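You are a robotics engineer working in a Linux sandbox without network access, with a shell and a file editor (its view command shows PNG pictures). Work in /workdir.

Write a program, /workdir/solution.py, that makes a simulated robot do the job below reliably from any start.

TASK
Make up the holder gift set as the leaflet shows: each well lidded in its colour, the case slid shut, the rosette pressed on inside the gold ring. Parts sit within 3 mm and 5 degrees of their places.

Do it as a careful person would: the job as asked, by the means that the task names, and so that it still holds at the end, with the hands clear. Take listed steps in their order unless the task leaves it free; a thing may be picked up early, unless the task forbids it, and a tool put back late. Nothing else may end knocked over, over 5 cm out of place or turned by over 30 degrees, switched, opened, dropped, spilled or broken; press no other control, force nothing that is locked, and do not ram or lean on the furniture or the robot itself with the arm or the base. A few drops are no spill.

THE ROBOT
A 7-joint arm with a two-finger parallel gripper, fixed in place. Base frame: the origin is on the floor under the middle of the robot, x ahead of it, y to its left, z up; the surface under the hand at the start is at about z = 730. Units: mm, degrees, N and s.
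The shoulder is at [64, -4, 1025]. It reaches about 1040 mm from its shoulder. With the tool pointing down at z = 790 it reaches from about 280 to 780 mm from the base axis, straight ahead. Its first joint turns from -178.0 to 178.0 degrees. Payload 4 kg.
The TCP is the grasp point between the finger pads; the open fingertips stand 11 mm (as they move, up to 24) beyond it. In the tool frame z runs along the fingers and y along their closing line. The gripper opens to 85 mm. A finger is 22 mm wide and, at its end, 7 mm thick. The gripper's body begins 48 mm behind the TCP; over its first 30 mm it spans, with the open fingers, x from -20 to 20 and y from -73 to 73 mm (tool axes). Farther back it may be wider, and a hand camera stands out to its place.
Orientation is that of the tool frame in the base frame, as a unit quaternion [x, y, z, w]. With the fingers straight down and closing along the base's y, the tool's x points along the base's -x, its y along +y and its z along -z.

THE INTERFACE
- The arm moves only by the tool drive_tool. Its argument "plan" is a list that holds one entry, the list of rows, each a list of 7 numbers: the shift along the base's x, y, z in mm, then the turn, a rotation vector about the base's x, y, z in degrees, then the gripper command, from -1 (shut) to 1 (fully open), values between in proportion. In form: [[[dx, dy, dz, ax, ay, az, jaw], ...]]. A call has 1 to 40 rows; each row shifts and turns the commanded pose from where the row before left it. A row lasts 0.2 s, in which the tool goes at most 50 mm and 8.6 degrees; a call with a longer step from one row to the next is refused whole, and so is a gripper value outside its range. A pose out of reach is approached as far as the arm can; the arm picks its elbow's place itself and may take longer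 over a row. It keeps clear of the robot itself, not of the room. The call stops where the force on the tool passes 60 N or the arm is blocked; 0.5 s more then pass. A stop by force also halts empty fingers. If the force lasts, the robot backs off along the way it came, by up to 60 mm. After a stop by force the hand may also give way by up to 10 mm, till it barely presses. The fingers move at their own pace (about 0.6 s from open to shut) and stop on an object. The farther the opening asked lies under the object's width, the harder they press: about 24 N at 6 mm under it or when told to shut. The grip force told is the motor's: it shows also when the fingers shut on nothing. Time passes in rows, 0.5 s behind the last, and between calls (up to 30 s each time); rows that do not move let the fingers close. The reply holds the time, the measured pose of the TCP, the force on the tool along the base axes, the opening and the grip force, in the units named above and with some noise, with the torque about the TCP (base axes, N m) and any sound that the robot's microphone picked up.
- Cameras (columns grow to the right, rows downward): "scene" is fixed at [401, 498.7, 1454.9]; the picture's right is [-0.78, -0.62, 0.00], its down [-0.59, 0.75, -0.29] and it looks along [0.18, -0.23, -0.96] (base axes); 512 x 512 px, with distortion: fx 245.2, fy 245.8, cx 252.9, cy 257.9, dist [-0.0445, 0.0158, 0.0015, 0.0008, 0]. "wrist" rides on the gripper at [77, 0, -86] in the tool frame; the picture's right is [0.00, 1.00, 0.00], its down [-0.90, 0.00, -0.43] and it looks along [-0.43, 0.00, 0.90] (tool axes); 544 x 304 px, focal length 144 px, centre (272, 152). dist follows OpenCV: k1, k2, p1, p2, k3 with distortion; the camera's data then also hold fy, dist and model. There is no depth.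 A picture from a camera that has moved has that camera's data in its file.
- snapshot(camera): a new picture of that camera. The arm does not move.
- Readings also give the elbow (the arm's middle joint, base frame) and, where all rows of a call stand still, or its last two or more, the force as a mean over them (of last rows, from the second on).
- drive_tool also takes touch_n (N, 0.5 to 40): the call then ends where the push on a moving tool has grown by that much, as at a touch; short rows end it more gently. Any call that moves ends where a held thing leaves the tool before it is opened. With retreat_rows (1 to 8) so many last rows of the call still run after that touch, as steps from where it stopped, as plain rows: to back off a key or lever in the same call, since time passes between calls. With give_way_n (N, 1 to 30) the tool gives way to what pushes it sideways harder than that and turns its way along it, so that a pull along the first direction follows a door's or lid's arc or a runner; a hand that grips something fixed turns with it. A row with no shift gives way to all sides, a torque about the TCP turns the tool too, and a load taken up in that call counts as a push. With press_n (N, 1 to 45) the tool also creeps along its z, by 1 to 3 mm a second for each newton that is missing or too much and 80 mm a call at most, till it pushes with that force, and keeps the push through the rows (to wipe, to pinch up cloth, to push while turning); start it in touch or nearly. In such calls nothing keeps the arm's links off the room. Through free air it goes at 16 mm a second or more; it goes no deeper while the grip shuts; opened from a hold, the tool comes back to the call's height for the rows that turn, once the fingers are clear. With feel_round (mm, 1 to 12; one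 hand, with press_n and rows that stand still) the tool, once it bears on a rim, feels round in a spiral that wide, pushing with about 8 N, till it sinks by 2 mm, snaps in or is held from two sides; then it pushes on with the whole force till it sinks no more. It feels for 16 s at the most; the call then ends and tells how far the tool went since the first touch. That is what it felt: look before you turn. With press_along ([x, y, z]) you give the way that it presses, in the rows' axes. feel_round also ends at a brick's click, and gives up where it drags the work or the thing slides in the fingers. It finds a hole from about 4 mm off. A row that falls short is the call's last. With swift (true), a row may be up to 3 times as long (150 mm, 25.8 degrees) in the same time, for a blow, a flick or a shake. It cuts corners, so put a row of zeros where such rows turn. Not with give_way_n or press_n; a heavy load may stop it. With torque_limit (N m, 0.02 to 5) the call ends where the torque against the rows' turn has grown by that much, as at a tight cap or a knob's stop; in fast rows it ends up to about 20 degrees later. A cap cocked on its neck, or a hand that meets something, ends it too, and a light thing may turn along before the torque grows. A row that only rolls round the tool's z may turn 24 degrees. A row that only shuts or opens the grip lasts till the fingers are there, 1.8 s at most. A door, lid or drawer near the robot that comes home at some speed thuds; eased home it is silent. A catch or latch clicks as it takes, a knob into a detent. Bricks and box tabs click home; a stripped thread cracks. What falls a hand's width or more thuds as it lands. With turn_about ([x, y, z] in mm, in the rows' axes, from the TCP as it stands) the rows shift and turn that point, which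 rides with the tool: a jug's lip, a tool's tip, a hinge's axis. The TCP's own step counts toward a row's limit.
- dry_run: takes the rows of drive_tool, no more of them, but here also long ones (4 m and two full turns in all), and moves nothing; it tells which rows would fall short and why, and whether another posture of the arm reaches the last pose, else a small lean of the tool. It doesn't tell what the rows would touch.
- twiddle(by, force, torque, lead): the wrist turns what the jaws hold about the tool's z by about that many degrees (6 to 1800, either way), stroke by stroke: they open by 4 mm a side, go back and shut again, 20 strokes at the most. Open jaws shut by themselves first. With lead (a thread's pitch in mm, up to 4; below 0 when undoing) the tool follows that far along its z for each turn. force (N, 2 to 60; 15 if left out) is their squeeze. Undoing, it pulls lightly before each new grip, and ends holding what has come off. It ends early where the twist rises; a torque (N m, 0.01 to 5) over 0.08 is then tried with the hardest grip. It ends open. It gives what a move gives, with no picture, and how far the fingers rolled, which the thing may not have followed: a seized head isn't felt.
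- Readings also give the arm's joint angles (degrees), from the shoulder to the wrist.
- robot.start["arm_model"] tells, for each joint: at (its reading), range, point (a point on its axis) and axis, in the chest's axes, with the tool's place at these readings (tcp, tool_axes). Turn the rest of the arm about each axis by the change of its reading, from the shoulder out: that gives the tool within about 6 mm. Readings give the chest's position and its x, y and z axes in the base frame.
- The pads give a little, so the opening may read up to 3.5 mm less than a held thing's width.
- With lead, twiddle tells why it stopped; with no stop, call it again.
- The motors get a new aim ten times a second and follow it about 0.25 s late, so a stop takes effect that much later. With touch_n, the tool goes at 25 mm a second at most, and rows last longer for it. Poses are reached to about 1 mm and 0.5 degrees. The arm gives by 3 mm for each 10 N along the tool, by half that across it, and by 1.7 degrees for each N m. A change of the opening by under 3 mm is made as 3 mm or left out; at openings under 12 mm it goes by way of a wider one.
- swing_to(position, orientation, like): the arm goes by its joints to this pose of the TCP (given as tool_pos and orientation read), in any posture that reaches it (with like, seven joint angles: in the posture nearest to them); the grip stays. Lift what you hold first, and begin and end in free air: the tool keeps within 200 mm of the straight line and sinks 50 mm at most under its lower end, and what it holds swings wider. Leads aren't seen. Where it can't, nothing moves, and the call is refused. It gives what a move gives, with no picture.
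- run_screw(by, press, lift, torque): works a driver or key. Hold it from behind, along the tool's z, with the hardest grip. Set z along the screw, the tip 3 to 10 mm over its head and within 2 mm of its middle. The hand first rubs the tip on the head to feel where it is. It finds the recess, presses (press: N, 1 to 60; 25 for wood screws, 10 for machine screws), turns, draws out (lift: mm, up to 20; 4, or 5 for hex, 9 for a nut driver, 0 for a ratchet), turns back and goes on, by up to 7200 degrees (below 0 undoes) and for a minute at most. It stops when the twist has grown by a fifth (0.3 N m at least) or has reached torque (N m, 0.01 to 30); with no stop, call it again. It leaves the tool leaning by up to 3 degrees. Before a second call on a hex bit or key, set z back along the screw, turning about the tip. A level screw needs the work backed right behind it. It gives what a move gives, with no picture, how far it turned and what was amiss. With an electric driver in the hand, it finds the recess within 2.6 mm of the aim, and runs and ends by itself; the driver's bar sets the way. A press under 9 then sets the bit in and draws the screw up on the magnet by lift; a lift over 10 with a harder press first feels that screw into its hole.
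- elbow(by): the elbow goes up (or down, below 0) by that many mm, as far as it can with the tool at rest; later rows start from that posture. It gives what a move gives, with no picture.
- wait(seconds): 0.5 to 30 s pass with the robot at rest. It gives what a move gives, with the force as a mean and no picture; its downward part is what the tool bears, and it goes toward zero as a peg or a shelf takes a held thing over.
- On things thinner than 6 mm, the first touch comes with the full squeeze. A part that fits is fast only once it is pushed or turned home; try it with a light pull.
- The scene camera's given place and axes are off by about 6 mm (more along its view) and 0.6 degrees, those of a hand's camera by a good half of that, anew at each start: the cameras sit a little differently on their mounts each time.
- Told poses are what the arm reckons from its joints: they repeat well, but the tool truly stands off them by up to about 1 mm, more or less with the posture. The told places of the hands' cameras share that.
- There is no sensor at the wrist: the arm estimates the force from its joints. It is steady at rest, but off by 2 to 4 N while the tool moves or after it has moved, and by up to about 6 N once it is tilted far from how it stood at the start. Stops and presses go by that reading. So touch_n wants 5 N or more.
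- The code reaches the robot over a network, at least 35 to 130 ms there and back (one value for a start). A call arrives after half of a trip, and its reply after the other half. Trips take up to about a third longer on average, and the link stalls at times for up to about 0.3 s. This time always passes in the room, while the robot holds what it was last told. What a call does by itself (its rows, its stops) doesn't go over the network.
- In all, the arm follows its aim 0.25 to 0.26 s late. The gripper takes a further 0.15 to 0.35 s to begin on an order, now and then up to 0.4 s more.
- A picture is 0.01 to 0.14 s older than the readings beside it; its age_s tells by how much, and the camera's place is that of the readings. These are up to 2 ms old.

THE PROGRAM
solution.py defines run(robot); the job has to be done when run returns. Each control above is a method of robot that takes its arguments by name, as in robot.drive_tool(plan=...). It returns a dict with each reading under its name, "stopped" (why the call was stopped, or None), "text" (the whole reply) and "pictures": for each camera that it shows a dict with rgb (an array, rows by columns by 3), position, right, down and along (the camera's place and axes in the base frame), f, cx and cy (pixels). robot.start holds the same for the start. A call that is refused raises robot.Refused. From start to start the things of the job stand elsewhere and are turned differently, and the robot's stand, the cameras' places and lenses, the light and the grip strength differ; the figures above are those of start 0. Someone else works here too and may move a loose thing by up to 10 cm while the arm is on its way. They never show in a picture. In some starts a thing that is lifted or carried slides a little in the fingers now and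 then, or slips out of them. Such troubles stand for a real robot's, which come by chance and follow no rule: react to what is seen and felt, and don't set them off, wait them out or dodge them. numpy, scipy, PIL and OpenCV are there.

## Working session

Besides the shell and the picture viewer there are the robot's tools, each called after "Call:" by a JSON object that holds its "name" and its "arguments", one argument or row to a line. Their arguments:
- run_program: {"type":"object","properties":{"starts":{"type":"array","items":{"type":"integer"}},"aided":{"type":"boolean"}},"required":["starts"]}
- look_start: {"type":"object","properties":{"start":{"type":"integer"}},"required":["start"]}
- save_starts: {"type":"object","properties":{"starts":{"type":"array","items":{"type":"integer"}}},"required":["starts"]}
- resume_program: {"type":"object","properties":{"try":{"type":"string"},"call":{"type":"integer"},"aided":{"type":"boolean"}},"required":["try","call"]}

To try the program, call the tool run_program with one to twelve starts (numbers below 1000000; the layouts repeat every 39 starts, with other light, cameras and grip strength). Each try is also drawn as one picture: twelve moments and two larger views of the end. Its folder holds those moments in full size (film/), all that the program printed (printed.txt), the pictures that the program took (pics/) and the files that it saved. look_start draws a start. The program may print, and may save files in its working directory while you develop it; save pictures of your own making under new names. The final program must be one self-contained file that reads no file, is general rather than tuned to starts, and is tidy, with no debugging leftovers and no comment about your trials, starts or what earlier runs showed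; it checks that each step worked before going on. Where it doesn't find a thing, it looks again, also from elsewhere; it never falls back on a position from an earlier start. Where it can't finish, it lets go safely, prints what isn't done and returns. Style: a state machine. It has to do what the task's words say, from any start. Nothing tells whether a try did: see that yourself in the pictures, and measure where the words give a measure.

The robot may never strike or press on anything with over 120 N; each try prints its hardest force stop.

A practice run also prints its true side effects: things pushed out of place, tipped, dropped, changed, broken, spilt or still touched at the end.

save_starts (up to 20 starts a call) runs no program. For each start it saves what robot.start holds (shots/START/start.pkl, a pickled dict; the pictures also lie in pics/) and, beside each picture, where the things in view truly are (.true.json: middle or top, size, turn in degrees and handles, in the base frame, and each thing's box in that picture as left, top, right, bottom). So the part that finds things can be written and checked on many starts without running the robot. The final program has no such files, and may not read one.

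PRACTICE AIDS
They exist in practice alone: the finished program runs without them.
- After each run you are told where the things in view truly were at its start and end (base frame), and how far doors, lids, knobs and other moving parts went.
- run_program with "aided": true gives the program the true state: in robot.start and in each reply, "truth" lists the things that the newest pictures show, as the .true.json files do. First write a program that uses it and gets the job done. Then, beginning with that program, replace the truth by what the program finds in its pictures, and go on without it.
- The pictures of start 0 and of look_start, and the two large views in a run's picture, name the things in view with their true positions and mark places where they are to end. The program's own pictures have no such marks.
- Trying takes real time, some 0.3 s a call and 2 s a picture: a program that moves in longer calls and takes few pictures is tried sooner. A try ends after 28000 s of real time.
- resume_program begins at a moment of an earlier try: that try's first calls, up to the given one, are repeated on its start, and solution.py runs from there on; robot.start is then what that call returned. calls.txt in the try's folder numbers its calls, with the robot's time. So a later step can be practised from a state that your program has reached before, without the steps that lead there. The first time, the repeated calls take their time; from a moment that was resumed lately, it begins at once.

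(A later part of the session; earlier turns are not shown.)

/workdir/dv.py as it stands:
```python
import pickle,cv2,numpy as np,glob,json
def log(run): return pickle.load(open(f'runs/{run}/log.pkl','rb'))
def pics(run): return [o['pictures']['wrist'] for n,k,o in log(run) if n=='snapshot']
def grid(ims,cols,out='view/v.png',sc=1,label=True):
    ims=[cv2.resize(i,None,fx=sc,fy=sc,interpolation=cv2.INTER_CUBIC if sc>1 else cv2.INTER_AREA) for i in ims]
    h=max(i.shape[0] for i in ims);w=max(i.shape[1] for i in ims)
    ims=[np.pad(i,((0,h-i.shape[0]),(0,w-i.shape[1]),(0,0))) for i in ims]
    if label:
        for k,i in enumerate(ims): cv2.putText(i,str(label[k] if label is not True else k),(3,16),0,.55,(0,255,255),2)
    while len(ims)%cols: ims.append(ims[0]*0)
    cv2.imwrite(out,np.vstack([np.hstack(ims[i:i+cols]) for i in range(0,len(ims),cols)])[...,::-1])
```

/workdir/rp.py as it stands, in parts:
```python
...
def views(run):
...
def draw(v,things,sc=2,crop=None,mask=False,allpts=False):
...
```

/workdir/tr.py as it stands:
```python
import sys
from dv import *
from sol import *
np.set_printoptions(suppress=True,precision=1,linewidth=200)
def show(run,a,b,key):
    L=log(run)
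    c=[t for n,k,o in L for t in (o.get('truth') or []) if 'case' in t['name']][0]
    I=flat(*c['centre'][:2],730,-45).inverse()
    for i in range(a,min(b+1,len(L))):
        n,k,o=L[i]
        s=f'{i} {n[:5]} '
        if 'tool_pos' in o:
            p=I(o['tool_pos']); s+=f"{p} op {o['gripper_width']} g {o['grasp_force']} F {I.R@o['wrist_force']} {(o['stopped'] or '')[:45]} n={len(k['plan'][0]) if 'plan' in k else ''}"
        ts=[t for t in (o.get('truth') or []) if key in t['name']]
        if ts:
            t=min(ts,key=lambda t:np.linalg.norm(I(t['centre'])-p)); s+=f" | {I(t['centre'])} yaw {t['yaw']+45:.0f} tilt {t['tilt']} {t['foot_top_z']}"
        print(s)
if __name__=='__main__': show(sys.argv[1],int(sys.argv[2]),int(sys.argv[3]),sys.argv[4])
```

Call:
{"name": "run_program", "arguments": {
  "starts": [13,0],
  "aided": true
}}

```text
start 13: the program ran to its end; ended at 513 s after 299 calls; force stops 0; side effects: none; picture: runs/041_start13/film.png
truly, at the start (base frame, mm): waxed holder block middle [264.0, 434.0, 746.0], turned 52.0 degrees; waxed holder block middle [296.0, 343.0, 746.0], turned 52.0 degrees; waxed holder block middle [386.0, 642.0, 746.0], turned 79.0 degrees; knobbed lid middle [355.0, 283.0, 743.0], turned -148.0 degrees; knobbed lid middle [388.0, 449.0, 743.0], turned 42.0 degrees; knobbed lid middle [485.0, 211.0, 743.0], turned -70.0 degrees; knobbed lid middle [186.0, 514.0, 743.0], turned 50.0 degrees; knobbed lid middle [469.0, 571.0, 743.0], turned 27.0 degrees; knobbed lid middle [753.0, 253.0, 743.0], turned -7.0 degrees; sliding fretwork lid middle [612.0, 33.0, 752.0], turned -45.0 degrees; stick-on rosette middle [335.0, 498.0, 740.0], turned -45.0 degrees; wooden collar middle [100.0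, 554.0, 754.0], turned -49.0 degrees; presentation case middle [525.0, 356.0, 766.0], turned -45.0 degrees; narrow ribbon reel middle [59.0, 595.0, 763.0], turned 130.0 degrees
truly, at the end (base frame, mm): waxed holder block middle [477.0, 407.0, 752.0], turned 45.0 degrees; waxed holder block middle [576.0, 308.0, 752.0], turned 45.0 degrees; knobbed lid middle [493.0, 422.0, 775.0], turned -148.0 degrees; knobbed lid middle [463.0, 392.0, 775.0], turned -34.0 degrees; knobbed lid middle [591.0, 324.0, 775.0], turned -71.0 degrees; knobbed lid middle [561.0, 293.0, 774.0], turned 12.0 degrees; sliding fretwork lid middle [528.0, 354.0, 802.0], turned -45.0 degrees; stick-on rosette middle [526.0, 354.0, 806.0], turned -135.0 degrees; presentation case middle [525.0, 357.0, 766.0], turned -45.0 degrees; leaflet middle [739.0, 529.0, 863.0], turned -48.0 degrees

start 0: the program ran to its end; ended at 368 s after 209 calls; force stops 0; side effects: none; picture: runs/041_start0/film.png
truly, at the start (base frame, mm): waxed holder block middle [269.0, 385.0, 746.0], turned 146.0 degrees; waxed holder block middle [337.0, 441.0, 746.0], turned -63.0 degrees; waxed holder block middle [385.0, 333.0, 746.0], turned 45.0 degrees; knobbed lid middle [370.0, 225.0, 743.0], turned -47.0 degrees; knobbed lid middle [425.0, 268.0, 743.0], turned -69.0 degrees; knobbed lid middle [493.0, 178.0, 743.0], turned -51.0 degrees; knobbed lid middle [346.0, 550.0, 743.0], turned 76.0 degrees; knobbed lid middle [490.0, 302.0, 743.0], turned 153.0 degrees; knobbed lid middle [532.0, 249.0, 743.0], turned -58.0 degrees; sliding fretwork lid middle [681.0, 110.0, 747.0], turned -176.0 degrees; stick-on rosette middle [212.0, 541.0, 740.0], turned 119.0 degrees; presentation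 case middle [561.0, 391.0, 766.0], turned -45.0 degrees
truly, at the end (base frame, mm): waxed holder block middle [610.0, 342.0, 752.0], turned 45.0 degrees; waxed holder block middle [561.0, 391.0, 752.0], turned -135.0 degrees; waxed holder block middle [513.0, 441.0, 752.0], turned 45.0 degrees; knobbed lid middle [594.0, 327.0, 775.0], turned -47.0 degrees; knobbed lid middle [497.0, 425.0, 775.0], turned -54.0 degrees; knobbed lid middle [546.0, 376.0, 775.0], turned -21.0 degrees; knobbed lid middle [576.0, 406.0, 775.0], turned 61.0 degrees; knobbed lid middle [626.0, 358.0, 775.0], turned 153.0 degrees; knobbed lid middle [528.0, 457.0, 775.0], turned -42.0 degrees; sliding fretwork lid middle [697.0, 198.0, 777.0], turned -47.0 degrees; stick-on rosette middle [212.0, 541.0, 740.0], turned 119.0 degrees; wooden collar middle [136.0, 590.0, 754.0], turned -49.0 degrees; narrow ribbon reel middle [95.0, 631.0, 763.0], turned 130.0 degrees; narrow ribbon reel middle [54.0, 672.0, 763.0], turned 130.0 degrees; narrow ribbon reel middle [13.0, 713.0, 763.0], turned 130.0 degrees; stop peg middle [-57.0, 747.0, 758.0], turned -45.0 degrees
Stopped: no cover is to be seen
Not done: case slid shut
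Not done: rosette pressed on
```

```bash
cd /workdir && grep -v '== ' runs/041_start13/notes.txt | cut -c1-170 | grep -v 'down\|grip\|  case' 
```

```text
[11] case [526.37, 356.75, 730.0] -45.08 0.72 [1.151, -6.378, 5.083, 0.074, -0.138, 0.03] ERR [0.4 1.5 0.5] yaw -0.1 tilt 0
[17] edge -276.00 [('green lid', 73.0, -130.0), ('red lid', 235.0, 89.0), ('cover', 283.0, -167.0), ('red lid', -69.0, -173.0), ('yellow lid', -164.0, -32.0), ('yellow li
[18] block in pocket 1 cost 21.64 tip 0.00 lean 0.00 roll -3.77
[19]   seen block 1.00 [-153.9 -171.6    0. ] ERR [-1.   1.2  0.3] yaw 0.1 tilt 0
[24]   held block 0.82 2 [-1.6 -0.3 -0.2] [ 0.2 -1.   0. ] 44.80 ERR [-0.5  0.6 -0.6] yaw 0.2 tilt 0
[26]   held block 0.89 2 [ 0.4 -0.  -0.6] [-0.1  0.4  0. ] 44.80 ERR [-0.   0.2  0.4] yaw -0.4 tilt 4
[28]   touch [0.1 0.5 1. ] [ 0.5 -1.2  0.8]
[34]   result 0.98 [ 0.6 -0.8  0.4] [0. 0. 0.] ERR [-0.2  1.5  1. ] yaw -0.1 tilt 0
[35] block in pocket 2 cost 2.26 tip 0.00 lean 0.00 roll -13.17
[36]   seen block 1.00 [-240.4 -130.7    0. ] ERR [-0.4  0.5  0.3] yaw -0.3 tilt 0
[41]   held block 0.88 2 [-0.2 -0.  -0.6] [-0.1 -0.   0. ] 44.80 ERR [-0.2  1.1 -0.2] yaw -0.3 tilt 0
[43]   held block 0.91 2 [ 0.4 -0.  -0.6] [ 0.1  0.1 -0.1] 44.80 ERR [-0.5  0.6  0.8] yaw 0.2 tilt 0
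[45]   touch [ 0.2  0.7 -0.6] [-1.2 -2.4  6.8]
[51]   result 0.99 [0.5 0.1 0. ] [ 0.3  0.2 -0.4] ERR [-0.3  1.3  0.6] yaw -0.4 tilt 0
[52] block in pocket 3 cost 15.56 tip 5.00 lean 0.00 roll 16.30
[53]   seen block 1.00 [-301.3  103.4    0. ] ERR [-0.2  1.4  0.3] yaw -0.1 tilt 0
[58]   held block 0.97 2 [-0.7 -0.2 -0.5] [-0.2 -0.1 -0. ] 44.80 ERR [0.2 0.8 0.4] yaw -0.1 tilt 0
[60]   held block 0.90 2 [ 0.5  0.  -0.7] [0.  0.3 0.1] 44.80 ERR [-0.3  1.4  0.5] yaw 0.1 tilt 0
[62]   touch [ 0.6 -0.2  0.2] [-0.8 -2.6  7.1]
[68]   result 0.99 [ 0.5 -0.1  1.2] [ 0.5 -0.4  0.1] ERR [0.1 1.8 1.8] yaw 0.0 tilt 0
[69] red lid on the far well of block 1 cost 10.45 tip 0.00 lean 0.00 roll 0.93
[70]   seen red lid 1.00 [ -69.3 -173.1    0. ] ERR [-0.5  0.3 -0.2] yaw -0.0 tilt 0
[75]   held red lid 0.47 2 [-1.  -0.4 -0. ] [0. 0. 0.] 14.00 ERR [-0.  -0.4 -0.7] yaw -0.0 tilt 1
[77]   held red lid 0.00 2 [ 0. -0.  0.] [ 0. -0.  0.] 14.00 ERR [-0.3 -0.4 -1.1] yaw 0.0 tilt 1
[79]   touch [ 0.4  0.1 -1.7] [ 0.8 -3.1  7.5]
[85]   result 1.00 [ 0.2  1.4 -1.2] [-0.4 -0.3  0. ] ERR [-0.1  1.8 -1. ] yaw 0.0 tilt 0
[86] yellow lid on the far well of block 2 cost 9.79 tip 0.00 lean 0.00 roll -1.13
[87]   seen yellow lid 1.00 [-352.5 -129.4    0. ] ERR [-0.8  0.6 -0.2] yaw 0.0 tilt 0
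[92]   held yellow lid 0.37 2 [-0.9  0.6  0. ] [ 0. -0.  0.] 14.50 ERR [-0.6  0.6 -0. ] yaw -0.0 tilt 0
[94]   held yellow lid 0.00 2 [-0.  0.  0.] [-0. -0.  0.] 14.50 ERR [0.2 0.7 0.3] yaw 0.0 tilt 0
[96]   touch [ 0.7 -0.1  1.1] [-2.2 -1.2  8.7]
[102]   result 0.94 [-0.3  0.1 -0.2] [-0.5  0.   0. ] ERR [ 0.2  1.  -0. ] yaw -0.0 tilt 0
[103] green lid on the far well of block 3 cost 16.97 tip 0.00 lean 0.00 roll 3.37
[104]   seen green lid 1.00 [  73.8 -131.     0. ] ERR [-0.2  1.2 -0.2] yaw -0.0 tilt 0
[109]   held green lid 0.00 2 [-0. -0. -0.] [ 0.  0. -0.] 14.00 ERR [ 0.2  1.4 -0.7] yaw 0.0 tilt 1
[111]   held green lid 0.47 2 [-1.3 -0.7  0. ] [ 0.  0. -0.] 14.00 ERR [-0.7  0.8 -0.9] yaw 0.0 tilt 1
[113]   touch [ 0.2 -0.1 -0.8] [-0.3 -2.2  7.3]
[119]   result 0.91 [ 0.9  1.1 -1.1] [-0.6 -0.5  0. ] ERR [ 0.   1.3 -0.9] yaw 0.0 tilt 0
[120] yellow lid on the near well of block 1 cost 15.73 tip 0.00 lean 0.00 roll 65.76
[121]   seen yellow lid 1.00 [-163.4  -32.8    0. ] ERR [-0.3 -0.  -0.2] yaw 0.0 tilt 0
[126]   held yellow lid 0.43 2 [-0.8  0.7 -0. ] [ 0. -0.  0.] 14.00 ERR [-0.2  0.7 -0.8] yaw -0.0 tilt 1
[128]   held yellow lid 0.00 2 [ 0. -0.  0.] [ 0. -0.  0.] 14.00 ERR [-0.3 -0.3 -1. ] yaw -0.0 tilt 1
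[130]   touch [-0.1 -0.3 -1.4] [ 1.2 -4.1  6.4]
[136]   result 0.94 [-0.1  1.  -0. ] [ 0.4 -0.   0. ] ERR [-1.1  1.4  0.2] yaw 0.0 tilt 0
[137] green lid on the near well of block 2 cost 15.96 tip 5.00 lean 0.00 roll 5.54
[138]   seen green lid 1.00 [-192.4  112.8    0. ] ERR [-0.2  2.1 -0.2] yaw -0.0 tilt 0
[143]   held green lid 0.33 2 [-1.7 -0.3  0. ] [ 0.  0. -0.] 14.00 ERR [-0.3  0.3 -0.7] yaw -0.0 tilt 1
[145]   held green lid 0.33 2 [-0.5  0.2  0. ] [ 0.  0. -0.] 14.00 ERR [-0.4 -0.1 -1. ] yaw -0.0 tilt 1
[147]   touch [-0.4 -0.3  1.4] [ 1.2 -0.4 -0.6]
[153]   result 0.91 [-0.7  1.5 -1.2] [ 2.6  0.9 -0. ] ERR [-1.   0.5 -1. ] yaw 0.0 tilt 1
[154] red lid on the near well of block 3 cost 24.78 tip 10.00 lean 0.00 roll -4.92
[155]   seen red lid 1.00 [234.1  87.8   0. ] ERR [ 0.6  0.6 -0.2] yaw -0.0 tilt 0
[160]   held red lid 0.50 2 [-0.5  0.2  0. ] [ 0. -0.  0.] 14.50 ERR [-0.4  0.2 -0. ] yaw 0.0 tilt 0
[162]   held red lid 0.37 2 [-0.7 -0.   0. ] [-0.  0.  0.] 14.50 ERR [-0.  -0.1 -0.7] yaw -0.0 tilt 0
[164]   touch [-0.8 -1.   1.4] [-2.2 -3.7  4.3]
[170]   result 0.75 [1.4 3.  1.8] [ 9.7 -3.6 -0. ] ERR [ 0.5  1.  -0.2] yaw 0.0 tilt 12
[176]   held red lid 0.00 2 [ 0. -0.  0.] [ 0.  0. -0.] 14.50 ERR [-0.6  1.5  0.8] yaw -0.0 tilt 12
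[176]   rest at [  -0. -140.    0.] 0.00
[178]   held red lid 0.00 2 [ 0. -0.  0.] [-0.  0. -0.] 14.50 ERR [-0.2  1.6  0.4] yaw 0.0 tilt 2
[183] red lid on the near well of block 3 cost 15.22 tip 0.00 lean 0.00 roll -5.36
[184]   seen red lid 1.00 [   0.2 -140.7    0. ] ERR [-1.   0.8 -0.2] yaw 0.0 tilt 0
[185] red lid on the near well of block 3 cost 15.21 tip 0.00 lean 0.00 roll -4.77
[186]   seen red lid 1.00 [   0.1 -140.8    0. ] ERR [-1.1  0.7 -0.2] yaw 0.0 tilt 0
[191]   held red lid 0.43 2 [-0.9 -0.2  0. ] [0. 0. 0.] 14.50 ERR [-0.3 -0.2 -0.2] yaw 0.0 tilt 1
[193]   held red lid 0.00 2 [ 0. -0. -0.] [ 0.  0. -0.] 14.50 ERR [-0.9  0.3 -1.1] yaw -0.0 tilt 1
[195]   touch [-0.3 -0.7  1.8] [-0.3  0.2 -0.2]
[201]   result 0.97 [ 0.5  1.7 -0.5] [ 0.8 -0.3 -0. ] ERR [ 0.4  0.3 -0.3] yaw -0.0 tilt 0
[207] edge -276.00 [('cover', 284.0, -167.0), ('rosette', -237.0, -31.0)]
[208] case slid shut cost 19.87 tip 10.00 lean 0.00 roll 50.29
[209]   seen cover 0.75 [ 285.9 -167.1   16.5] ERR [0.8 0.9 0. ] yaw -0.0 tilt 0
[214]   held cover 0.80 2 [-0.6 -0.2  0.2] [ 0.2 -0.5 -0. ] 12.00 ERR [-0.2  1.   0.4] yaw 0.1 tilt 0
[216]   held cover 0.79 2 [-0.1 -0.1  0.2] [0.  0.4 0.1] 12.00 ERR [ 0.1  1.5 -0.3] yaw -0.5 tilt 1
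[218]   held cover 0.75 2 [-0.   0.   0.1] [ 0.1  0.4 -0. ] 12.00 ERR [-0.   0.9 -0.2] yaw -0.0 tilt 0
[218]   front [-0.1 -0.4 -0.2]
[219]   entered True [-1.  -2.1  1.4]
[220]   held cover 0.75 2 [ 0.1  0.  -0.1] [-0.3 -0.4 -0. ] 12.00 ERR [0.5 1.7 0.1] yaw -0.0 tilt 0
[220]   lip [329.    0.5  67.8] [-1.  -2.1  1.4]
[226]   home [-8.2 -0.6 68.4] [ 6.4 -7.3  0.8]
[230]   result 0.75 [-0.5 -0.7  0.4] [-0. -0.  0.] ERR [1.  0.1 0. ] yaw -0.1 tilt 0
[232]   seen rosette 0.85457224 [-234.2  -32.4    0. ] ERR [0.9 3.3 0.5] yaw -11.7 tilt 0
[232]   inset 243.59
[232]   push [  -0.  -247.6    0. ] tip 0.00
[239]   seen rosette 0.88303685 [-236.4 -158.     0. ] ERR [-2.1  2.9  0.5] yaw 15.7 tilt 0
[241]   seen rosette 0.80739176 [-236.1 -158.1    0. ] ERR [-1.8  2.8  0.5] yaw -9.3 tilt 0
[241]   edge 1.00 [-0.   0.8  0. ] [ 0.   0.  -0.1]
[241]   inset 117.08
[241]   push [  -0.2 -121.1    0. ] tip 0.00
[248]   seen rosette 0.8504442 [-237.5 -177.5    0. ] ERR [-1.1  2.5  0.5] yaw -4.3 tilt 0
[250]   seen rosette 0.8335985 [-238.  -177.7    0. ] ERR [-1.6  2.3  0.5] yaw -4.3 tilt 0
[250]   edge 1.00 [ 0. -0.  0.] [0.  0.  0.1]
[250]   inset 97.50
[250]   push [  -0.  -101.5    0. ] tip 0.00
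[257]   seen rosette 0.8454232 [-237.9 -203.6    0. ] ERR [-0.9  1.2  0.5] yaw -3.3 tilt 0
[259]   seen rosette 0.8246834 [-238.2 -203.2    0. ] ERR [-1.2  1.5  0.5] yaw -3.3 tilt 0
[259]   edge 1.00 [ 0.  -0.3  0. ] [0. 0. 0.]
[259]   inset 72.20
[259]   push [  0.  -76.2   0. ] tip 0.00
[266]   seen rosette 0.91236436 [-239.  -223.6    0. ] ERR [-0.5 -0.4  0.5] yaw -1.3 tilt 0
[268]   seen rosette 0.9137125 [-239.1 -223.6    0. ] ERR [-0.7 -0.5  0.5] yaw -1.3 tilt 0
[268]   edge 1.00 [0.  0.1 0. ] [0. 0. 0.]
[268]   inset 51.77
[268]   push [  0.  -55.8   0. ] tip 0.00
[275]   seen rosette 0.91297007 [-238.4 -263.5    0. ] ERR [-0.1 -0.8  0.5] yaw 3.0 tilt 0
[275]   edge 1.00 [0.  0.2 0. ] [0. 0. 0.]
[275]   inset 11.63
[279]   squeeze 44.50 44.80 0.10
[280]   squeeze 41.30 41.50 0.00
[281]   squeeze 38.10 38.80 0.00
[282]   squeeze 34.90 36.80 4.30
[286]   over ERR [0.  1.4 0.2] yaw -21.8 tilt 8
[288]   touch [-0.1 -0.7 -0. ] [ 0.2 -0.1  3. ]
[292]   result [ 1.8 -0.8  0. ] ERR [-0.3  0.7  0.6] yaw -0.1 tilt 0 | place ERR [-2.1  1.5  0.6] yaw -0.1 tilt 0
[295]   pressed [ 0.7  0.4 -0.8] [-2.4 -3.  11.8]
[298]   result [ 1.8 -1.1  0. ] ERR [-0.3  0.4  0.6] yaw -0.1 tilt 0 | place ERR [-2.1  1.5  0.6] yaw -0.1 tilt 0
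```

```bash
cd /workdir && grep -v '== ' runs/041_start0/notes.txt | cut -c1-170 | grep -v 'down\|grip\|  case\|seen' | tail -50
```

```text
[24]   held block 0.87 2 [0.6 0.2 0. ] [ 0.4 -0.  -0.2] 44.70 ERR [-0.8 -0.5  0.1] yaw -0.2 tilt 0
[26]   held block 0.91 2 [ 0.1 -0.  -0.2] [0.2 0.3 0.1] 44.70 ERR [-0.6 -0.9  0.5] yaw -0.3 tilt 4
[28]   touch [ 0.7  0.8 -0.5] [-2.4 -0.5  5.1]
[34]   result 0.98 [ 0.8 -0.7  0. ] [0.5 0.1 0. ] ERR [-1.6 -0.5  0.6] yaw 0.1 tilt 0
[35] block in pocket 2 cost 5.88 tip 0.00 lean 0.00 roll 59.47
[41]   held block 0.91 2 [-0.1 -0.  -0.1] [ 0.2 -0.2 -0. ] 44.70 ERR [-1.1 -0.3 -0.2] yaw 0.4 tilt 0
[43]   held block 0.91 2 [-0.1  0.1 -0.2] [-0.1  0.2 -0.1] 44.70 ERR [-0.5 -1.   0.7] yaw -0.0 tilt 0
[45]   touch [ 0.6 -0.2 -0.2] [-1.2 -0.7  6.2]
[51]   result 0.99 [ 0.  -0.3 -0.2] [-0.2  0.2 -0.1] ERR [-0.7 -0.4  0.4] yaw -0.1 tilt 0
[52] block in pocket 3 cost 11.60 tip 0.00 lean 0.00 roll 84.43
[58]   held block 0.84 2 [ 0.9 -0.1 -0.7] [ 0.2 -0.6 -0.1] 44.70 ERR [-0.7  0.   0.3] yaw -0.0 tilt 0
[60]   held block 0.88 2 [-0.4 -0.  -0.1] [-0.   0.8 -0.1] 44.70 ERR [-0.7 -0.7  0.4] yaw 0.1 tilt 0
[62]   touch [0.7 0.3 0. ] [-1.7 -0.8  6. ]
[68]   result 0.99 [0.3 0.4 0. ] [-0.1 -0.1 -0.5] ERR [-0.6 -0.1  0.6] yaw -0.5 tilt 0
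[69] red lid on the far well of block 1 cost 9.35 tip 0.00 lean 0.00 roll 2.62
[75]   held red lid 0.60 2 [ 0.2 -0.1 -0. ] [-0. -0. -0.] 14.50 ERR [-1.  -0.7  0.2] yaw 0.0 tilt 1
[77]   held red lid 0.00 2 [0. 0. 0.] [-0.  0.  0.] 14.50 ERR [-1.  -1.4  0.2] yaw 0.0 tilt 1
[79]   touch [ 0.4  0.4 -0.7] [-2.5 -1.5  6. ]
[85]   result 1.00 [-0.6  0.8 -0.2] [-0.1  0.  -0. ] ERR [-1.  -0.8 -0. ] yaw -0.0 tilt 0
[86] yellow lid on the far well of block 2 cost 8.86 tip 0.00 lean 0.00 roll -2.92
[92]   held yellow lid 0.57 2 [ 0.2 -0.3  0. ] [-0. -0.  0.] 14.50 ERR [-0.4 -0.6  0.3] yaw -0.0 tilt 1
[94]   held yellow lid 0.47 2 [ 0.2  0.3 -0. ] [-0.  0.  0.] 14.50 ERR [-0.7 -0.6  0.9] yaw 0.0 tilt 0
[96]   touch [ 0.4 -0.1 -0.4] [-1.3 -0.4  6.2]
[102]   result 1.00 [-0.5 -0.1  0.5] [-0.5 -0.   0. ] ERR [-1.1 -0.2  0.7] yaw 0.0 tilt 0
[103] green lid on the far well of block 3 cost 9.62 tip 0.00 lean 0.00 roll -5.04
[109]   held green lid 0.40 2 [ 0.2 -0.1  0. ] [-0.  0. -0.] 13.90 ERR [-1.5 -1.5  0.1] yaw -0.0 tilt 1
[111]   held green lid 0.57 2 [-0.  -0.3  0. ] [-0.1  0.   0. ] 13.90 ERR [-1.1 -0.7  0.4] yaw 0.0 tilt 1
[113]   touch [ 0.1  0.7 -0.8] [-1.6 -1.   5.2]
[119]   result 1.00 [-0.   0.6 -0.7] [-0.4 -0.3  0. ] ERR [-0.5 -0.6 -0.5] yaw 0.0 tilt 0
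[120] yellow lid on the near well of block 1 cost 10.03 tip 0.00 lean 0.00 roll -6.44
[126]   held yellow lid 0.57 2 [ 0.3 -0.3  0. ] [-0.  0.  0.] 13.90 ERR [-1.  -1.6  0.2] yaw -0.0 tilt 1
[128]   held yellow lid 0.50 2 [ 0.1 -0.1  0. ] [ 0. -0. -0.] 13.90 ERR [-1.2 -1.2 -0.4] yaw 0.0 tilt 1
[130]   touch [-0.3  0.3 -0.9] [-2.9 -1.3  7.1]
[136]   result 1.00 [-0.3 -0.1  0.6] [-0.3 -0.1 -0. ] ERR [-1.4 -0.2  0.8] yaw 0.0 tilt 0
[137] green lid on the near well of block 2 cost 10.02 tip 0.00 lean 0.00 roll -7.21
[143]   held green lid 0.33 2 [ 0.  -0.1  0. ] [-0. -0. -0.] 14.50 ERR [-0.9 -1.8  0.5] yaw 0.0 tilt 1
[145]   held green lid 0.33 2 [-0.2 -0.5  0. ] [0. 0. 0.] 14.50 ERR [-0.9 -1.8  0.5] yaw -0.0 tilt 1
[147]   touch [ 0.3  0.2 -0.5] [-3.3 -1.   8. ]
[153]   result 1.00 [-0.2  0.6 -0.4] [ 0.6 -0.1 -0. ] ERR [-0.8 -0.3 -0.2] yaw -0.0 tilt 0
[154] red lid on the near well of block 3 cost 9.21 tip 0.00 lean 0.00 roll -5.97
[160]   held red lid 0.50 2 [0.6 0.5 0. ] [ 0. -0.  0.] 13.90 ERR [-0.6 -1.2  0.3] yaw 0.0 tilt 0
[162]   held red lid 0.37 2 [-0.1  0.1  0. ] [-0.  0. -0.] 13.90 ERR [-1.3 -1.   0.3] yaw -0.0 tilt 0
[164]   touch [ 0.1  0.1 -0.3] [-2.6 -1.7  7. ]
[170]   result 1.00 [-0.4 -0.2 -0.2] [ 0.2 -0.2 -0. ] ERR [-0.5  0.1 -0. ] yaw -0.0 tilt 0
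[176] edge -276.00 [('cover', 283.0, -109.0)]
[177] case slid shut cost 33.45 tip 20.00 lean 0.00 roll -100.37
[183]   held cover 0.87 2 [-1.   0.3  0.5] [-0.2  0.2  0.1] 11.90 ERR [-0.6 -0.3 -0. ] yaw 0.1 tilt 4
[184]    STOP stopped in row 31: the held thing left the tool; the commanded pose is now the measured one
[184]   LOST at [263.4  -4.1 132.2]
[188]   lies ERR [34.4 36.  90.7] yaw 2.2 tilt 18
```

View /workdir/runs/041_start13/film.png

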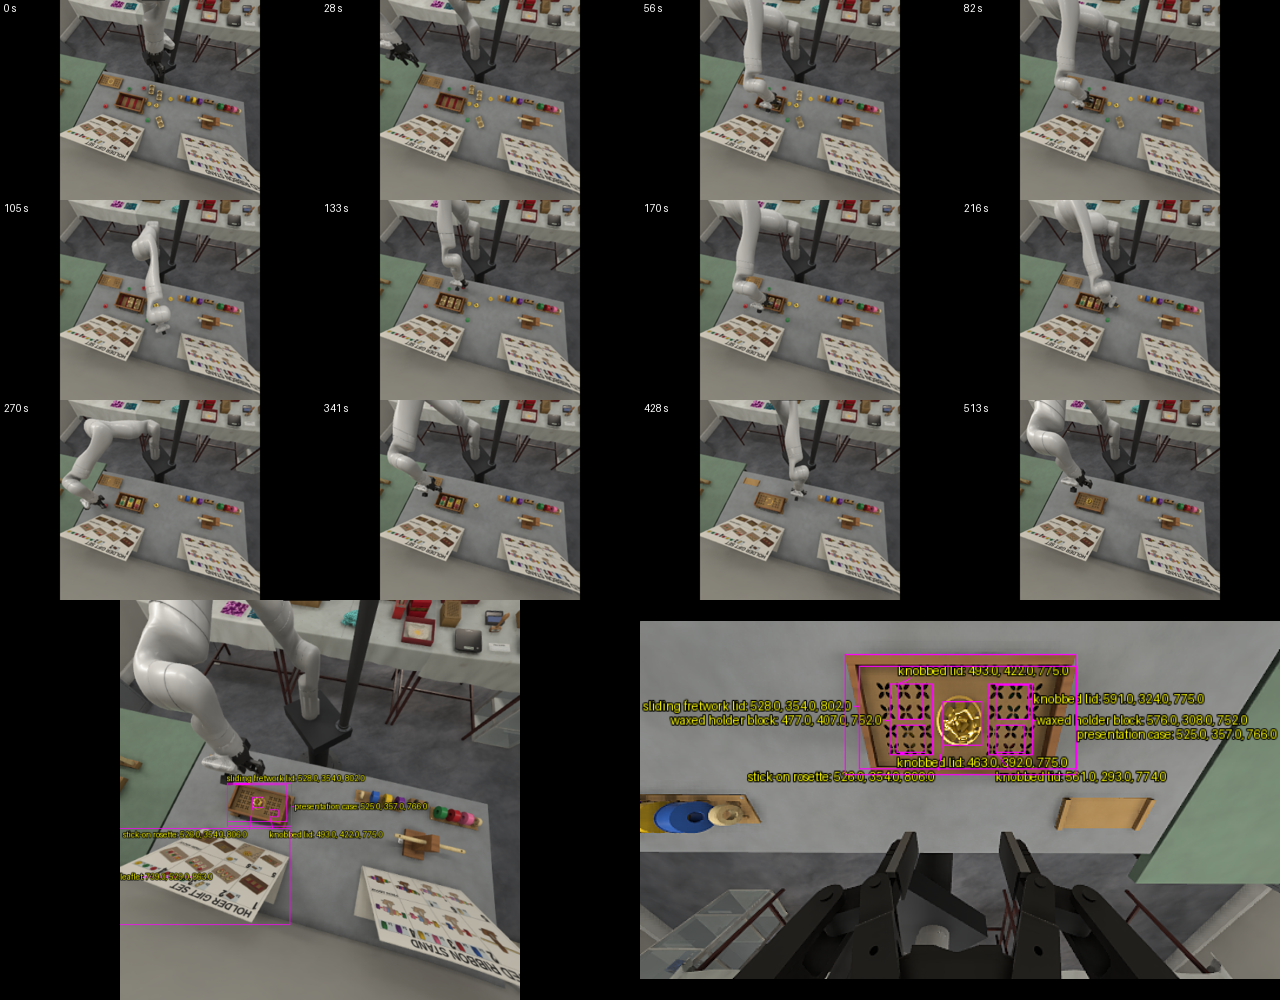

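```bash
cd /workdir && python3 tr.py 041_start0 178 190 slid; python3 - <<'E'
from rp import *
V,case=views('041_start0')
grid([draw(V[i],[],1) for i in sorted(V) if 178<=i<=196][:6],2)
L=log('041_start0'); print(L[184][2]['text'])
E
```

```text
t: 325.6
tool_pos: [820.1, 114.9, 891.2]
orientation: [0.909, 0.378, 0.162, -0.067]
wrist_force: [-1.3, 0.7, -1.0]
moment: [-0.12, -0.25, 0.04]
gripper_width: 0.0
grasp_force: 16.6
joint angles: [-4.6, 65.7, -33.5, 33.2, 19.1, 68.9, 34.7]
elbow: [440.0, -37.1, 1201.0]
joints allow a turn about the tool's z of: [220.0, -150.0]
chest position: [0.1, -0.1, 1024.8]
chest axes: [[1.0, 0.0, 0.0], [0.0, 1.0, 0.0], [0.0, 0.0, 1.0]]
stopped in row 31: the held thing left the tool; the commanded pose is now the measured oneTraceback (most recent call last):
  File "/workdir/tr.py", line 18, in <module>
    if __name__=='__main__': show(sys.argv[1],int(sys.argv[2]),int(sys.argv[3]),sys.argv[4])
                             ~~~~^^^^^^^^^^^^^^^^^^^^^^^^^^^^^^^^^^^^^^^^^^^^^^^^^^^^^^^^^^^
  File "/workdir/tr.py", line 16, in show
    t=min(ts,key=lambda t:np.linalg.norm(I(t['centre'])-p)); s+=f" | {I(t['centre'])} yaw {t['yaw']+45:.0f} tilt {t['tilt']} {t['foot_top_z']}"
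  File "/workdir/tr.py", line 16, in <lambda>
    t=min(ts,key=lambda t:np.linalg.norm(I(t['centre'])-p)); s+=f" | {I(t['centre'])} yaw {t['yaw']+45:.0f} tilt {t['tilt']} {t['foot_top_z']}"
                                                        ^
NameError: cannot access free variable 'p' where it is not associated with a value in enclosing scope. Did you mean: 'np'?
```

View /workdir/view/v.png

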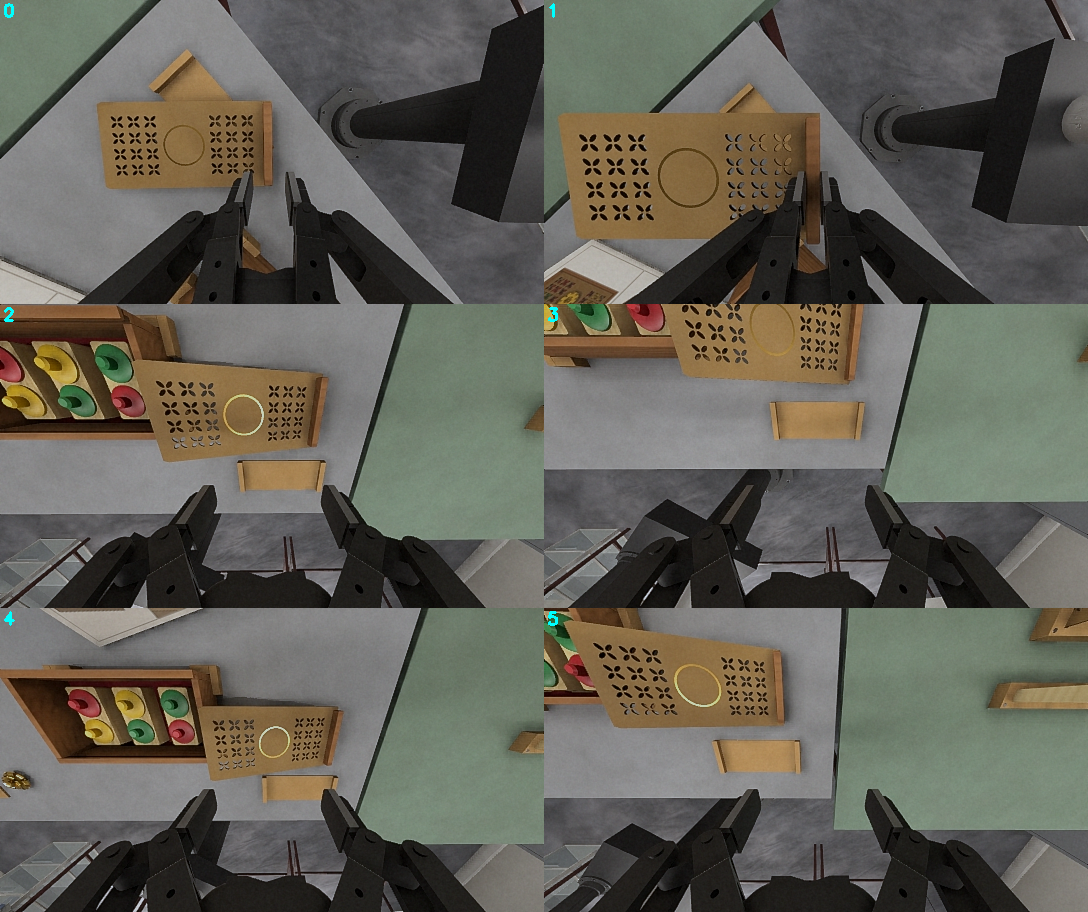

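```bash
cd /workdir && sed -i "s/^    for i in range(a,min/    p=np.zeros(3)\n    for i in range(a,min/" tr.py && python3 tr.py 041_start13 232 298 rosette | cut -c1-190; python3 - <<'E'
from dv import *
L=log('041_start13'); print(L[295][2]['text'])
E
```

```text
232 snaps  | [-234.8  -33.9   10. ] yaw 0 tilt 0 [730.0, 751.0]
233 drive [-234.1   10.3   58.8] op 28.5 g 0.2 F [-0.4 -0.   3. ]  n=8 | [-234.8  -33.9   10. ] yaw 0 tilt 0 [730.0, 751.0]
234 drive [-234.8    9.7   25.3] op 28.5 g 0.0 F [-0.8  1.8  3.3]  n=9 | [-234.8  -33.9   10. ] yaw 0 tilt 0 [730.0, 751.0]
235 drive [-234.  -121.7   26.6] op 28.5 g 0.0 F [1.9 0.1 2. ] stopped in row 24: the force on the tool chan n=40 | [-234.1 -159.1   10. ] yaw 26 tilt 0 [730.0, 751.0]
236 drive [-234.2 -114.1   25.9] op 28.5 g 0.1 F [-0.9 -1.3  2.6]  n=1 | [-234.1 -159.1   10. ] yaw 26 tilt 0 [730.0, 751.0]
237 drive [-234.5 -113.6   56.4] op 28.5 g 0.1 F [ 1.1 -1.1 -1.3]  n=6 | [-234.1 -159.1   10. ] yaw 26 tilt 0 [730.0, 751.0]
238 drive [-234.  -245.2  102. ] op 60.5 g 0.1 F [ 0.1 -0.1  1.6]  n=9 | [-234.1 -159.1   10. ] yaw 26 tilt 0 [730.0, 751.0]
239 snaps  | [-234.1 -159.1   10. ] yaw 26 tilt 0 [730.0, 751.0]
240 drive [-235.8 -233.4  102. ] op 60.5 g 0.2 F [ 1.7 -1.4  0.8]  n=2 | [-234.1 -159.1   10. ] yaw 26 tilt 0 [730.0, 751.0]
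241 snaps  | [-234.1 -159.1   10. ] yaw 26 tilt 0 [730.0, 751.0]
242 drive [-236.  -114.7   57.6] op 28.5 g 0.0 F [ 0.6 -0.8  3. ]  n=8 | [-234.1 -159.1   10. ] yaw 26 tilt 0 [730.0, 751.0]
243 drive [-235.6 -115.5   26.5] op 28.5 g 0.1 F [-0.6 -1.9  2.1]  n=9 | [-234.1 -159.1   10. ] yaw 26 tilt 0 [730.0, 751.0]
244 drive [-235.6 -139.3   27.4] op 28.5 g 0.2 F [ 2.1 -2.   0.1] stopped in row 6: the force on the tool chang n=21 | [-236.2 -178.2   10. ] yaw 21 tilt 0 [730.0, 751.0]
245 drive [-236.1 -130.9   26.2] op 28.5 g 0.1 F [ 1.7 -0.4  2.5]  n=1 | [-236.2 -178.2   10. ] yaw 21 tilt 0 [730.0, 751.0]
246 drive [-236.3 -131.    55.9] op 28.5 g 0.1 F [ 0.9 -0.6  0.2]  n=6 | [-236.2 -178.2   10. ] yaw 21 tilt 0 [730.0, 751.0]
247 drive [-236.5 -245.2  102.1] op 60.5 g 0.0 F [ 3.2 -0.8  0.1]  n=9 | [-236.2 -178.2   10. ] yaw 21 tilt 0 [730.0, 751.0]
248 snaps  | [-236.2 -178.2   10. ] yaw 21 tilt 0 [730.0, 751.0]
249 drive [-237.4 -245.3  101.8] op 60.5 g 0.0 F [ 3.5 -0.2 -0.6]  n=2 | [-236.2 -178.2   10. ] yaw 21 tilt 0 [730.0, 751.0]
250 snaps  | [-236.2 -178.2   10. ] yaw 21 tilt 0 [730.0, 751.0]
251 drive [-238.2 -134.5   58. ] op 28.5 g 0.1 F [ 0.6 -3.3  0.8]  n=8 | [-236.2 -178.2   10. ] yaw 21 tilt 0 [730.0, 751.0]
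252 drive [-238.  -134.8   25.7] op 28.5 g 0.1 F [ 0.5 -0.4  2. ]  n=9 | [-236.2 -178.2   10. ] yaw 21 tilt 0 [730.0, 751.0]
253 drive [-238.1 -177.6   27.2] op 28.5 g 0.0 F [ 1.5 -1.3  1.2] stopped in row 9: the force on the tool chang n=17 | [-236.9 -202.9   10. ] yaw 20 tilt 0 [730.0, 751.0]
254 drive [-237.7 -169.3   25.7] op 28.5 g 0.0 F [ 1.3 -1.3  3.9]  n=1 | [-236.9 -202.9   10. ] yaw 20 tilt 0 [730.0, 751.0]
255 drive [-237.9 -168.9   56.1] op 28.5 g 0.1 F [ 0.1 -0.8  1.5]  n=6 | [-236.9 -202.9   10. ] yaw 20 tilt 0 [730.0, 751.0]
256 drive [-237.9 -245.2  101.9] op 60.5 g 0.0 F [ 2.6  0.2 -0.8]  n=8 | [-236.9 -202.9   10. ] yaw 20 tilt 0 [730.0, 751.0]
257 snaps  | [-236.9 -202.9   10. ] yaw 20 tilt 0 [730.0, 751.0]
258 drive [-237.7 -245.3  101.7] op 60.5 g 0.1 F [ 2.4  0.4 -0.6]  n=2 | [-236.9 -202.9   10. ] yaw 20 tilt 0 [730.0, 751.0]
259 snaps  | [-236.9 -202.9   10. ] yaw 20 tilt 0 [730.0, 751.0]
260 drive [-238.5 -160.3   57.6] op 28.5 g 0.1 F [ 1.1 -1.3  2. ]  n=7 | [-236.9 -202.9   10. ] yaw 20 tilt 0 [730.0, 751.0]
261 drive [-238.  -160.7   26.5] op 28.5 g 0.1 F [ 0.8 -1.   2.7]  n=9 | [-236.9 -202.9   10. ] yaw 20 tilt 0 [730.0, 751.0]
262 drive [-238.2 -187.9   27.4] op 28.5 g 0.0 F [ 0.  -1.  -0.6] stopped in row 7: the force on the tool chang n=13 | [-238.3 -221.3   10. ] yaw 18 tilt 0 [730.0, 751.0]
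263 drive [-238.1 -180.9   26.2] op 28.5 g 0.1 F [ 1.6 -0.2  2.3]  n=1 | [-238.3 -221.3   10. ] yaw 18 tilt 0 [730.0, 751.0]
264 drive [-238.6 -179.9   56.6] op 28.5 g 0.1 F [ 0.2 -1.1  1.2]  n=6 | [-238.3 -221.3   10. ] yaw 18 tilt 0 [730.0, 751.0]
265 drive [-237.7 -245.   102.1] op 60.5 g 0.0 F [-0.5 -0.4 -0.3]  n=5 | [-238.3 -221.3   10. ] yaw 18 tilt 0 [730.0, 751.0]
266 snaps  | [-238.3 -221.3   10. ] yaw 18 tilt 0 [730.0, 751.0]
267 drive [-238.6 -245.2  101.9] op 60.5 g 0.0 F [-0.6 -0.1 -0.1]  n=2 | [-238.3 -221.3   10. ] yaw 18 tilt 0 [730.0, 751.0]
268 snaps  | [-238.3 -221.3   10. ] yaw 18 tilt 0 [730.0, 751.0]
269 drive [-238.8 -180.5   57.7] op 28.5 g 0.2 F [-2.1  0.4  1.2]  n=4 | [-238.3 -221.3   10. ] yaw 18 tilt 0 [730.0, 751.0]
270 drive [-238.9 -181.1   26.9] op 28.5 g 0.0 F [ 0.4 -0.8  2.2]  n=9 | [-238.3 -221.3   10. ] yaw 18 tilt 0 [730.0, 751.0]
271 drive [-238.8 -236.1   26.7] op 25.5 g 0.0 F [0.7 1.7 0.4]  n=10 | [-238.3 -260.9   10. ] yaw 22 tilt 0 [730.0, 751.0]
272 drive [-238.8 -227.9   26.5] op 28.8 g 0.0 F [ 0.7 -1.3  1. ]  n=1 | [-238.3 -260.9   10. ] yaw 22 tilt 0 [730.0, 751.0]
273 drive [-238.6 -227.4   56.8] op 28.8 g 0.0 F [ 0.9 -1.5 -0.1]  n=6 | [-238.3 -260.9   10. ] yaw 22 tilt 0 [730.0, 751.0]
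274 drive [-239.3 -245.2  103. ] op 60.8 g 0.0 F [ 0.1 -0.4  0.9]  n=4 | [-238.3 -260.9   10. ] yaw 22 tilt 0 [730.0, 751.0]
275 snaps  | [-238.3 -260.9   10. ] yaw 22 tilt 0 [730.0, 751.0]
276 drive [-238.9 -279.9   56.2] op 52.8 g 0.0 F [ 1.2 -0.4  2.1]  n=17 | [-238.3 -260.9   10. ] yaw 22 tilt 0 [730.0, 751.0]
277 drive [-239.1 -278.7   51. ] op 52.8 g 0.0 F [ 2.6 -1.5  1.9]  n=1 | [-238.3 -260.9   10. ] yaw 22 tilt 0 [730.0, 751.0]
278 drive [-238.7 -269.3   22.7] op 52.8 g 0.1 F [-1.1 -1.6 -0.2]  n=10 | [-238.3 -260.9   10. ] yaw 22 tilt 0 [730.0, 751.0]
279 drive [-238.6 -269.3   22.7] op 44.8 g 0.1 F [-1.2 -1.9 -0.6]  n=4 | [-238.3 -260.9   10. ] yaw 22 tilt 0 [730.0, 751.0]
280 drive [-238.7 -269.3   22.7] op 41.5 g 0.0 F [-1.1 -2.1 -0.6]  n=4 | [-238.3 -260.9   10. ] yaw 22 tilt 0 [730.0, 751.0]
281 drive [-238.7 -269.3   22.7] op 38.8 g 0.0 F [-1.1 -2.  -0.6]  n=4 | [-238.3 -260.9   10. ] yaw 22 tilt 0 [730.0, 751.0]
282 drive [-238.7 -269.3   22.9] op 36.8 g 4.3 F [-1.3 -1.8  0. ]  n=4 | [-238.3 -260.9   10. ] yaw 23 tilt 0 [730.0, 751.0]
283 drive [-238.4 -269.5   37. ] op 36.8 g 3.9 F [ 0.3 -2.  -0.9]  n=2 | [-238.3 -260.9   24. ] yaw 23 tilt 0 [744.0, 765.0]
284 drive [-238.2 -220.3   36.7] op 36.8 g 4.6 F [ 1.  -2.3  0.2]  n=6 | [-237.6 -212.1   24. ] yaw 23 tilt 0 [744.0, 764.0]
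285 drive [ -2.9   3.2 112.1] op 36.8 g 4.5 F [-1.  -2.   2.4]  n=25 | [ 2.1 -0.7 98. ] yaw -91 tilt 8 [814.0, 843.0]
286 snaps  | [ 2.1 -0.7 98. ] yaw -91 tilt 8 [814.0, 843.0]
287 drive [-3.4  3.3 99.2] op 36.8 g 3.9 F [-0.3 -1.6  1.4]  n=5 | [ 1.4  0.  85. ] yaw -91 tilt 8 [801.0, 830.0]
288 drive [-3.4  2.3 92.5] op 36.8 g 4.2 F [0.2 0.1 3. ] stopped in row 11: the force on the tool chan n=11 | [ 2.1 -0.7 79. ] yaw -91 tilt 7 [795.0, 823.0]
289 drive [-3.4  2.3 92.6] op 48.0 g 0.1 F [0.2 0.5 2.2]  n=4 | [ 2.1 -0.7 76. ] yaw -90 tilt 0 [796.0, 817.0]
290 drive [ -3.3   2.3 120.6] op 48.0 g 0.0 F [ 1.8 -0.4  1. ]  n=6 | [ 2.1 -0.7 76. ] yaw -90 tilt 0 [796.0, 817.0]
291 drive [ -0.3 -75.7 127.5] op 60.0 g 0.1 F [1.3 1.8 0.5]  n=8 | [ 2.1 -0.7 76. ] yaw -90 tilt 0 [796.0, 817.0]
292 snaps  | [ 2.1 -0.7 76. ] yaw -90 tilt 0 [796.0, 817.0]
293 drive [ -0.2   1.1 125.7] op 0.0 g 20.1 F [ 1.1 -2.   1.7]  n=6 | [ 2.1 -0.7 76. ] yaw -90 tilt 0 [796.0, 817.0]
294 drive [  0.6   1.  114.1] op 0.0 g 20.1 F [ 0.2 -0.4  1.3]  n=2 | [ 2.1 -0.7 76. ] yaw -90 tilt 0 [796.0, 817.0]
295 drive [  0.2   1.6 110.3] op 0.0 g 16.1 F [ 0.4 -3.8 11.8]  n=18 | [ 2.1 -0.7 76. ] yaw -90 tilt 0 [796.0, 817.0]
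296 drive [  0.2   1.1 129.1] op 0.0 g 20.0 F [0.6 0.4 1.3]  n=6 | [ 2.1 -0.7 76. ] yaw -90 tilt 0 [796.0, 817.0]
297 drive [ -0.6 -76.  127.1] op 60.0 g 0.0 F [ 0.6 -0.8  0.7]  n=6 | [ 2.1 -0.7 76. ] yaw -90 tilt 0 [796.0, 817.0]
298 snaps  | [ 2.1 -0.7 76. ] yaw -90 tilt 0 [796.0, 817.0]
t: 507.7
tool_pos: [526.3, 357.0, 840.3]
orientation: [0.924, 0.383, 0.0, 0.001]
wrist_force: [-2.4, -3.0, 11.8]
mean force: [-2.22, -2.94, 10.7]
moment: [0.16, -0.13, -0.01]
gripper_width: 0.0
grasp_force: 16.1
joint angles: [26.5, 50.6, -22.1, 70.7, 19.2, 62.3, -5.0]
elbow: [351.9, 138.9, 1294.1]
joints allow a turn about the tool's z of: [210.0, -200.0]
chest position: [-0.0, -0.1, 1024.9]
chest axes: [[1.0, 0.0, 0.0002], [0.0, 1.0, 0.0002], [-0.0002, -0.0002, 1.0]]
```

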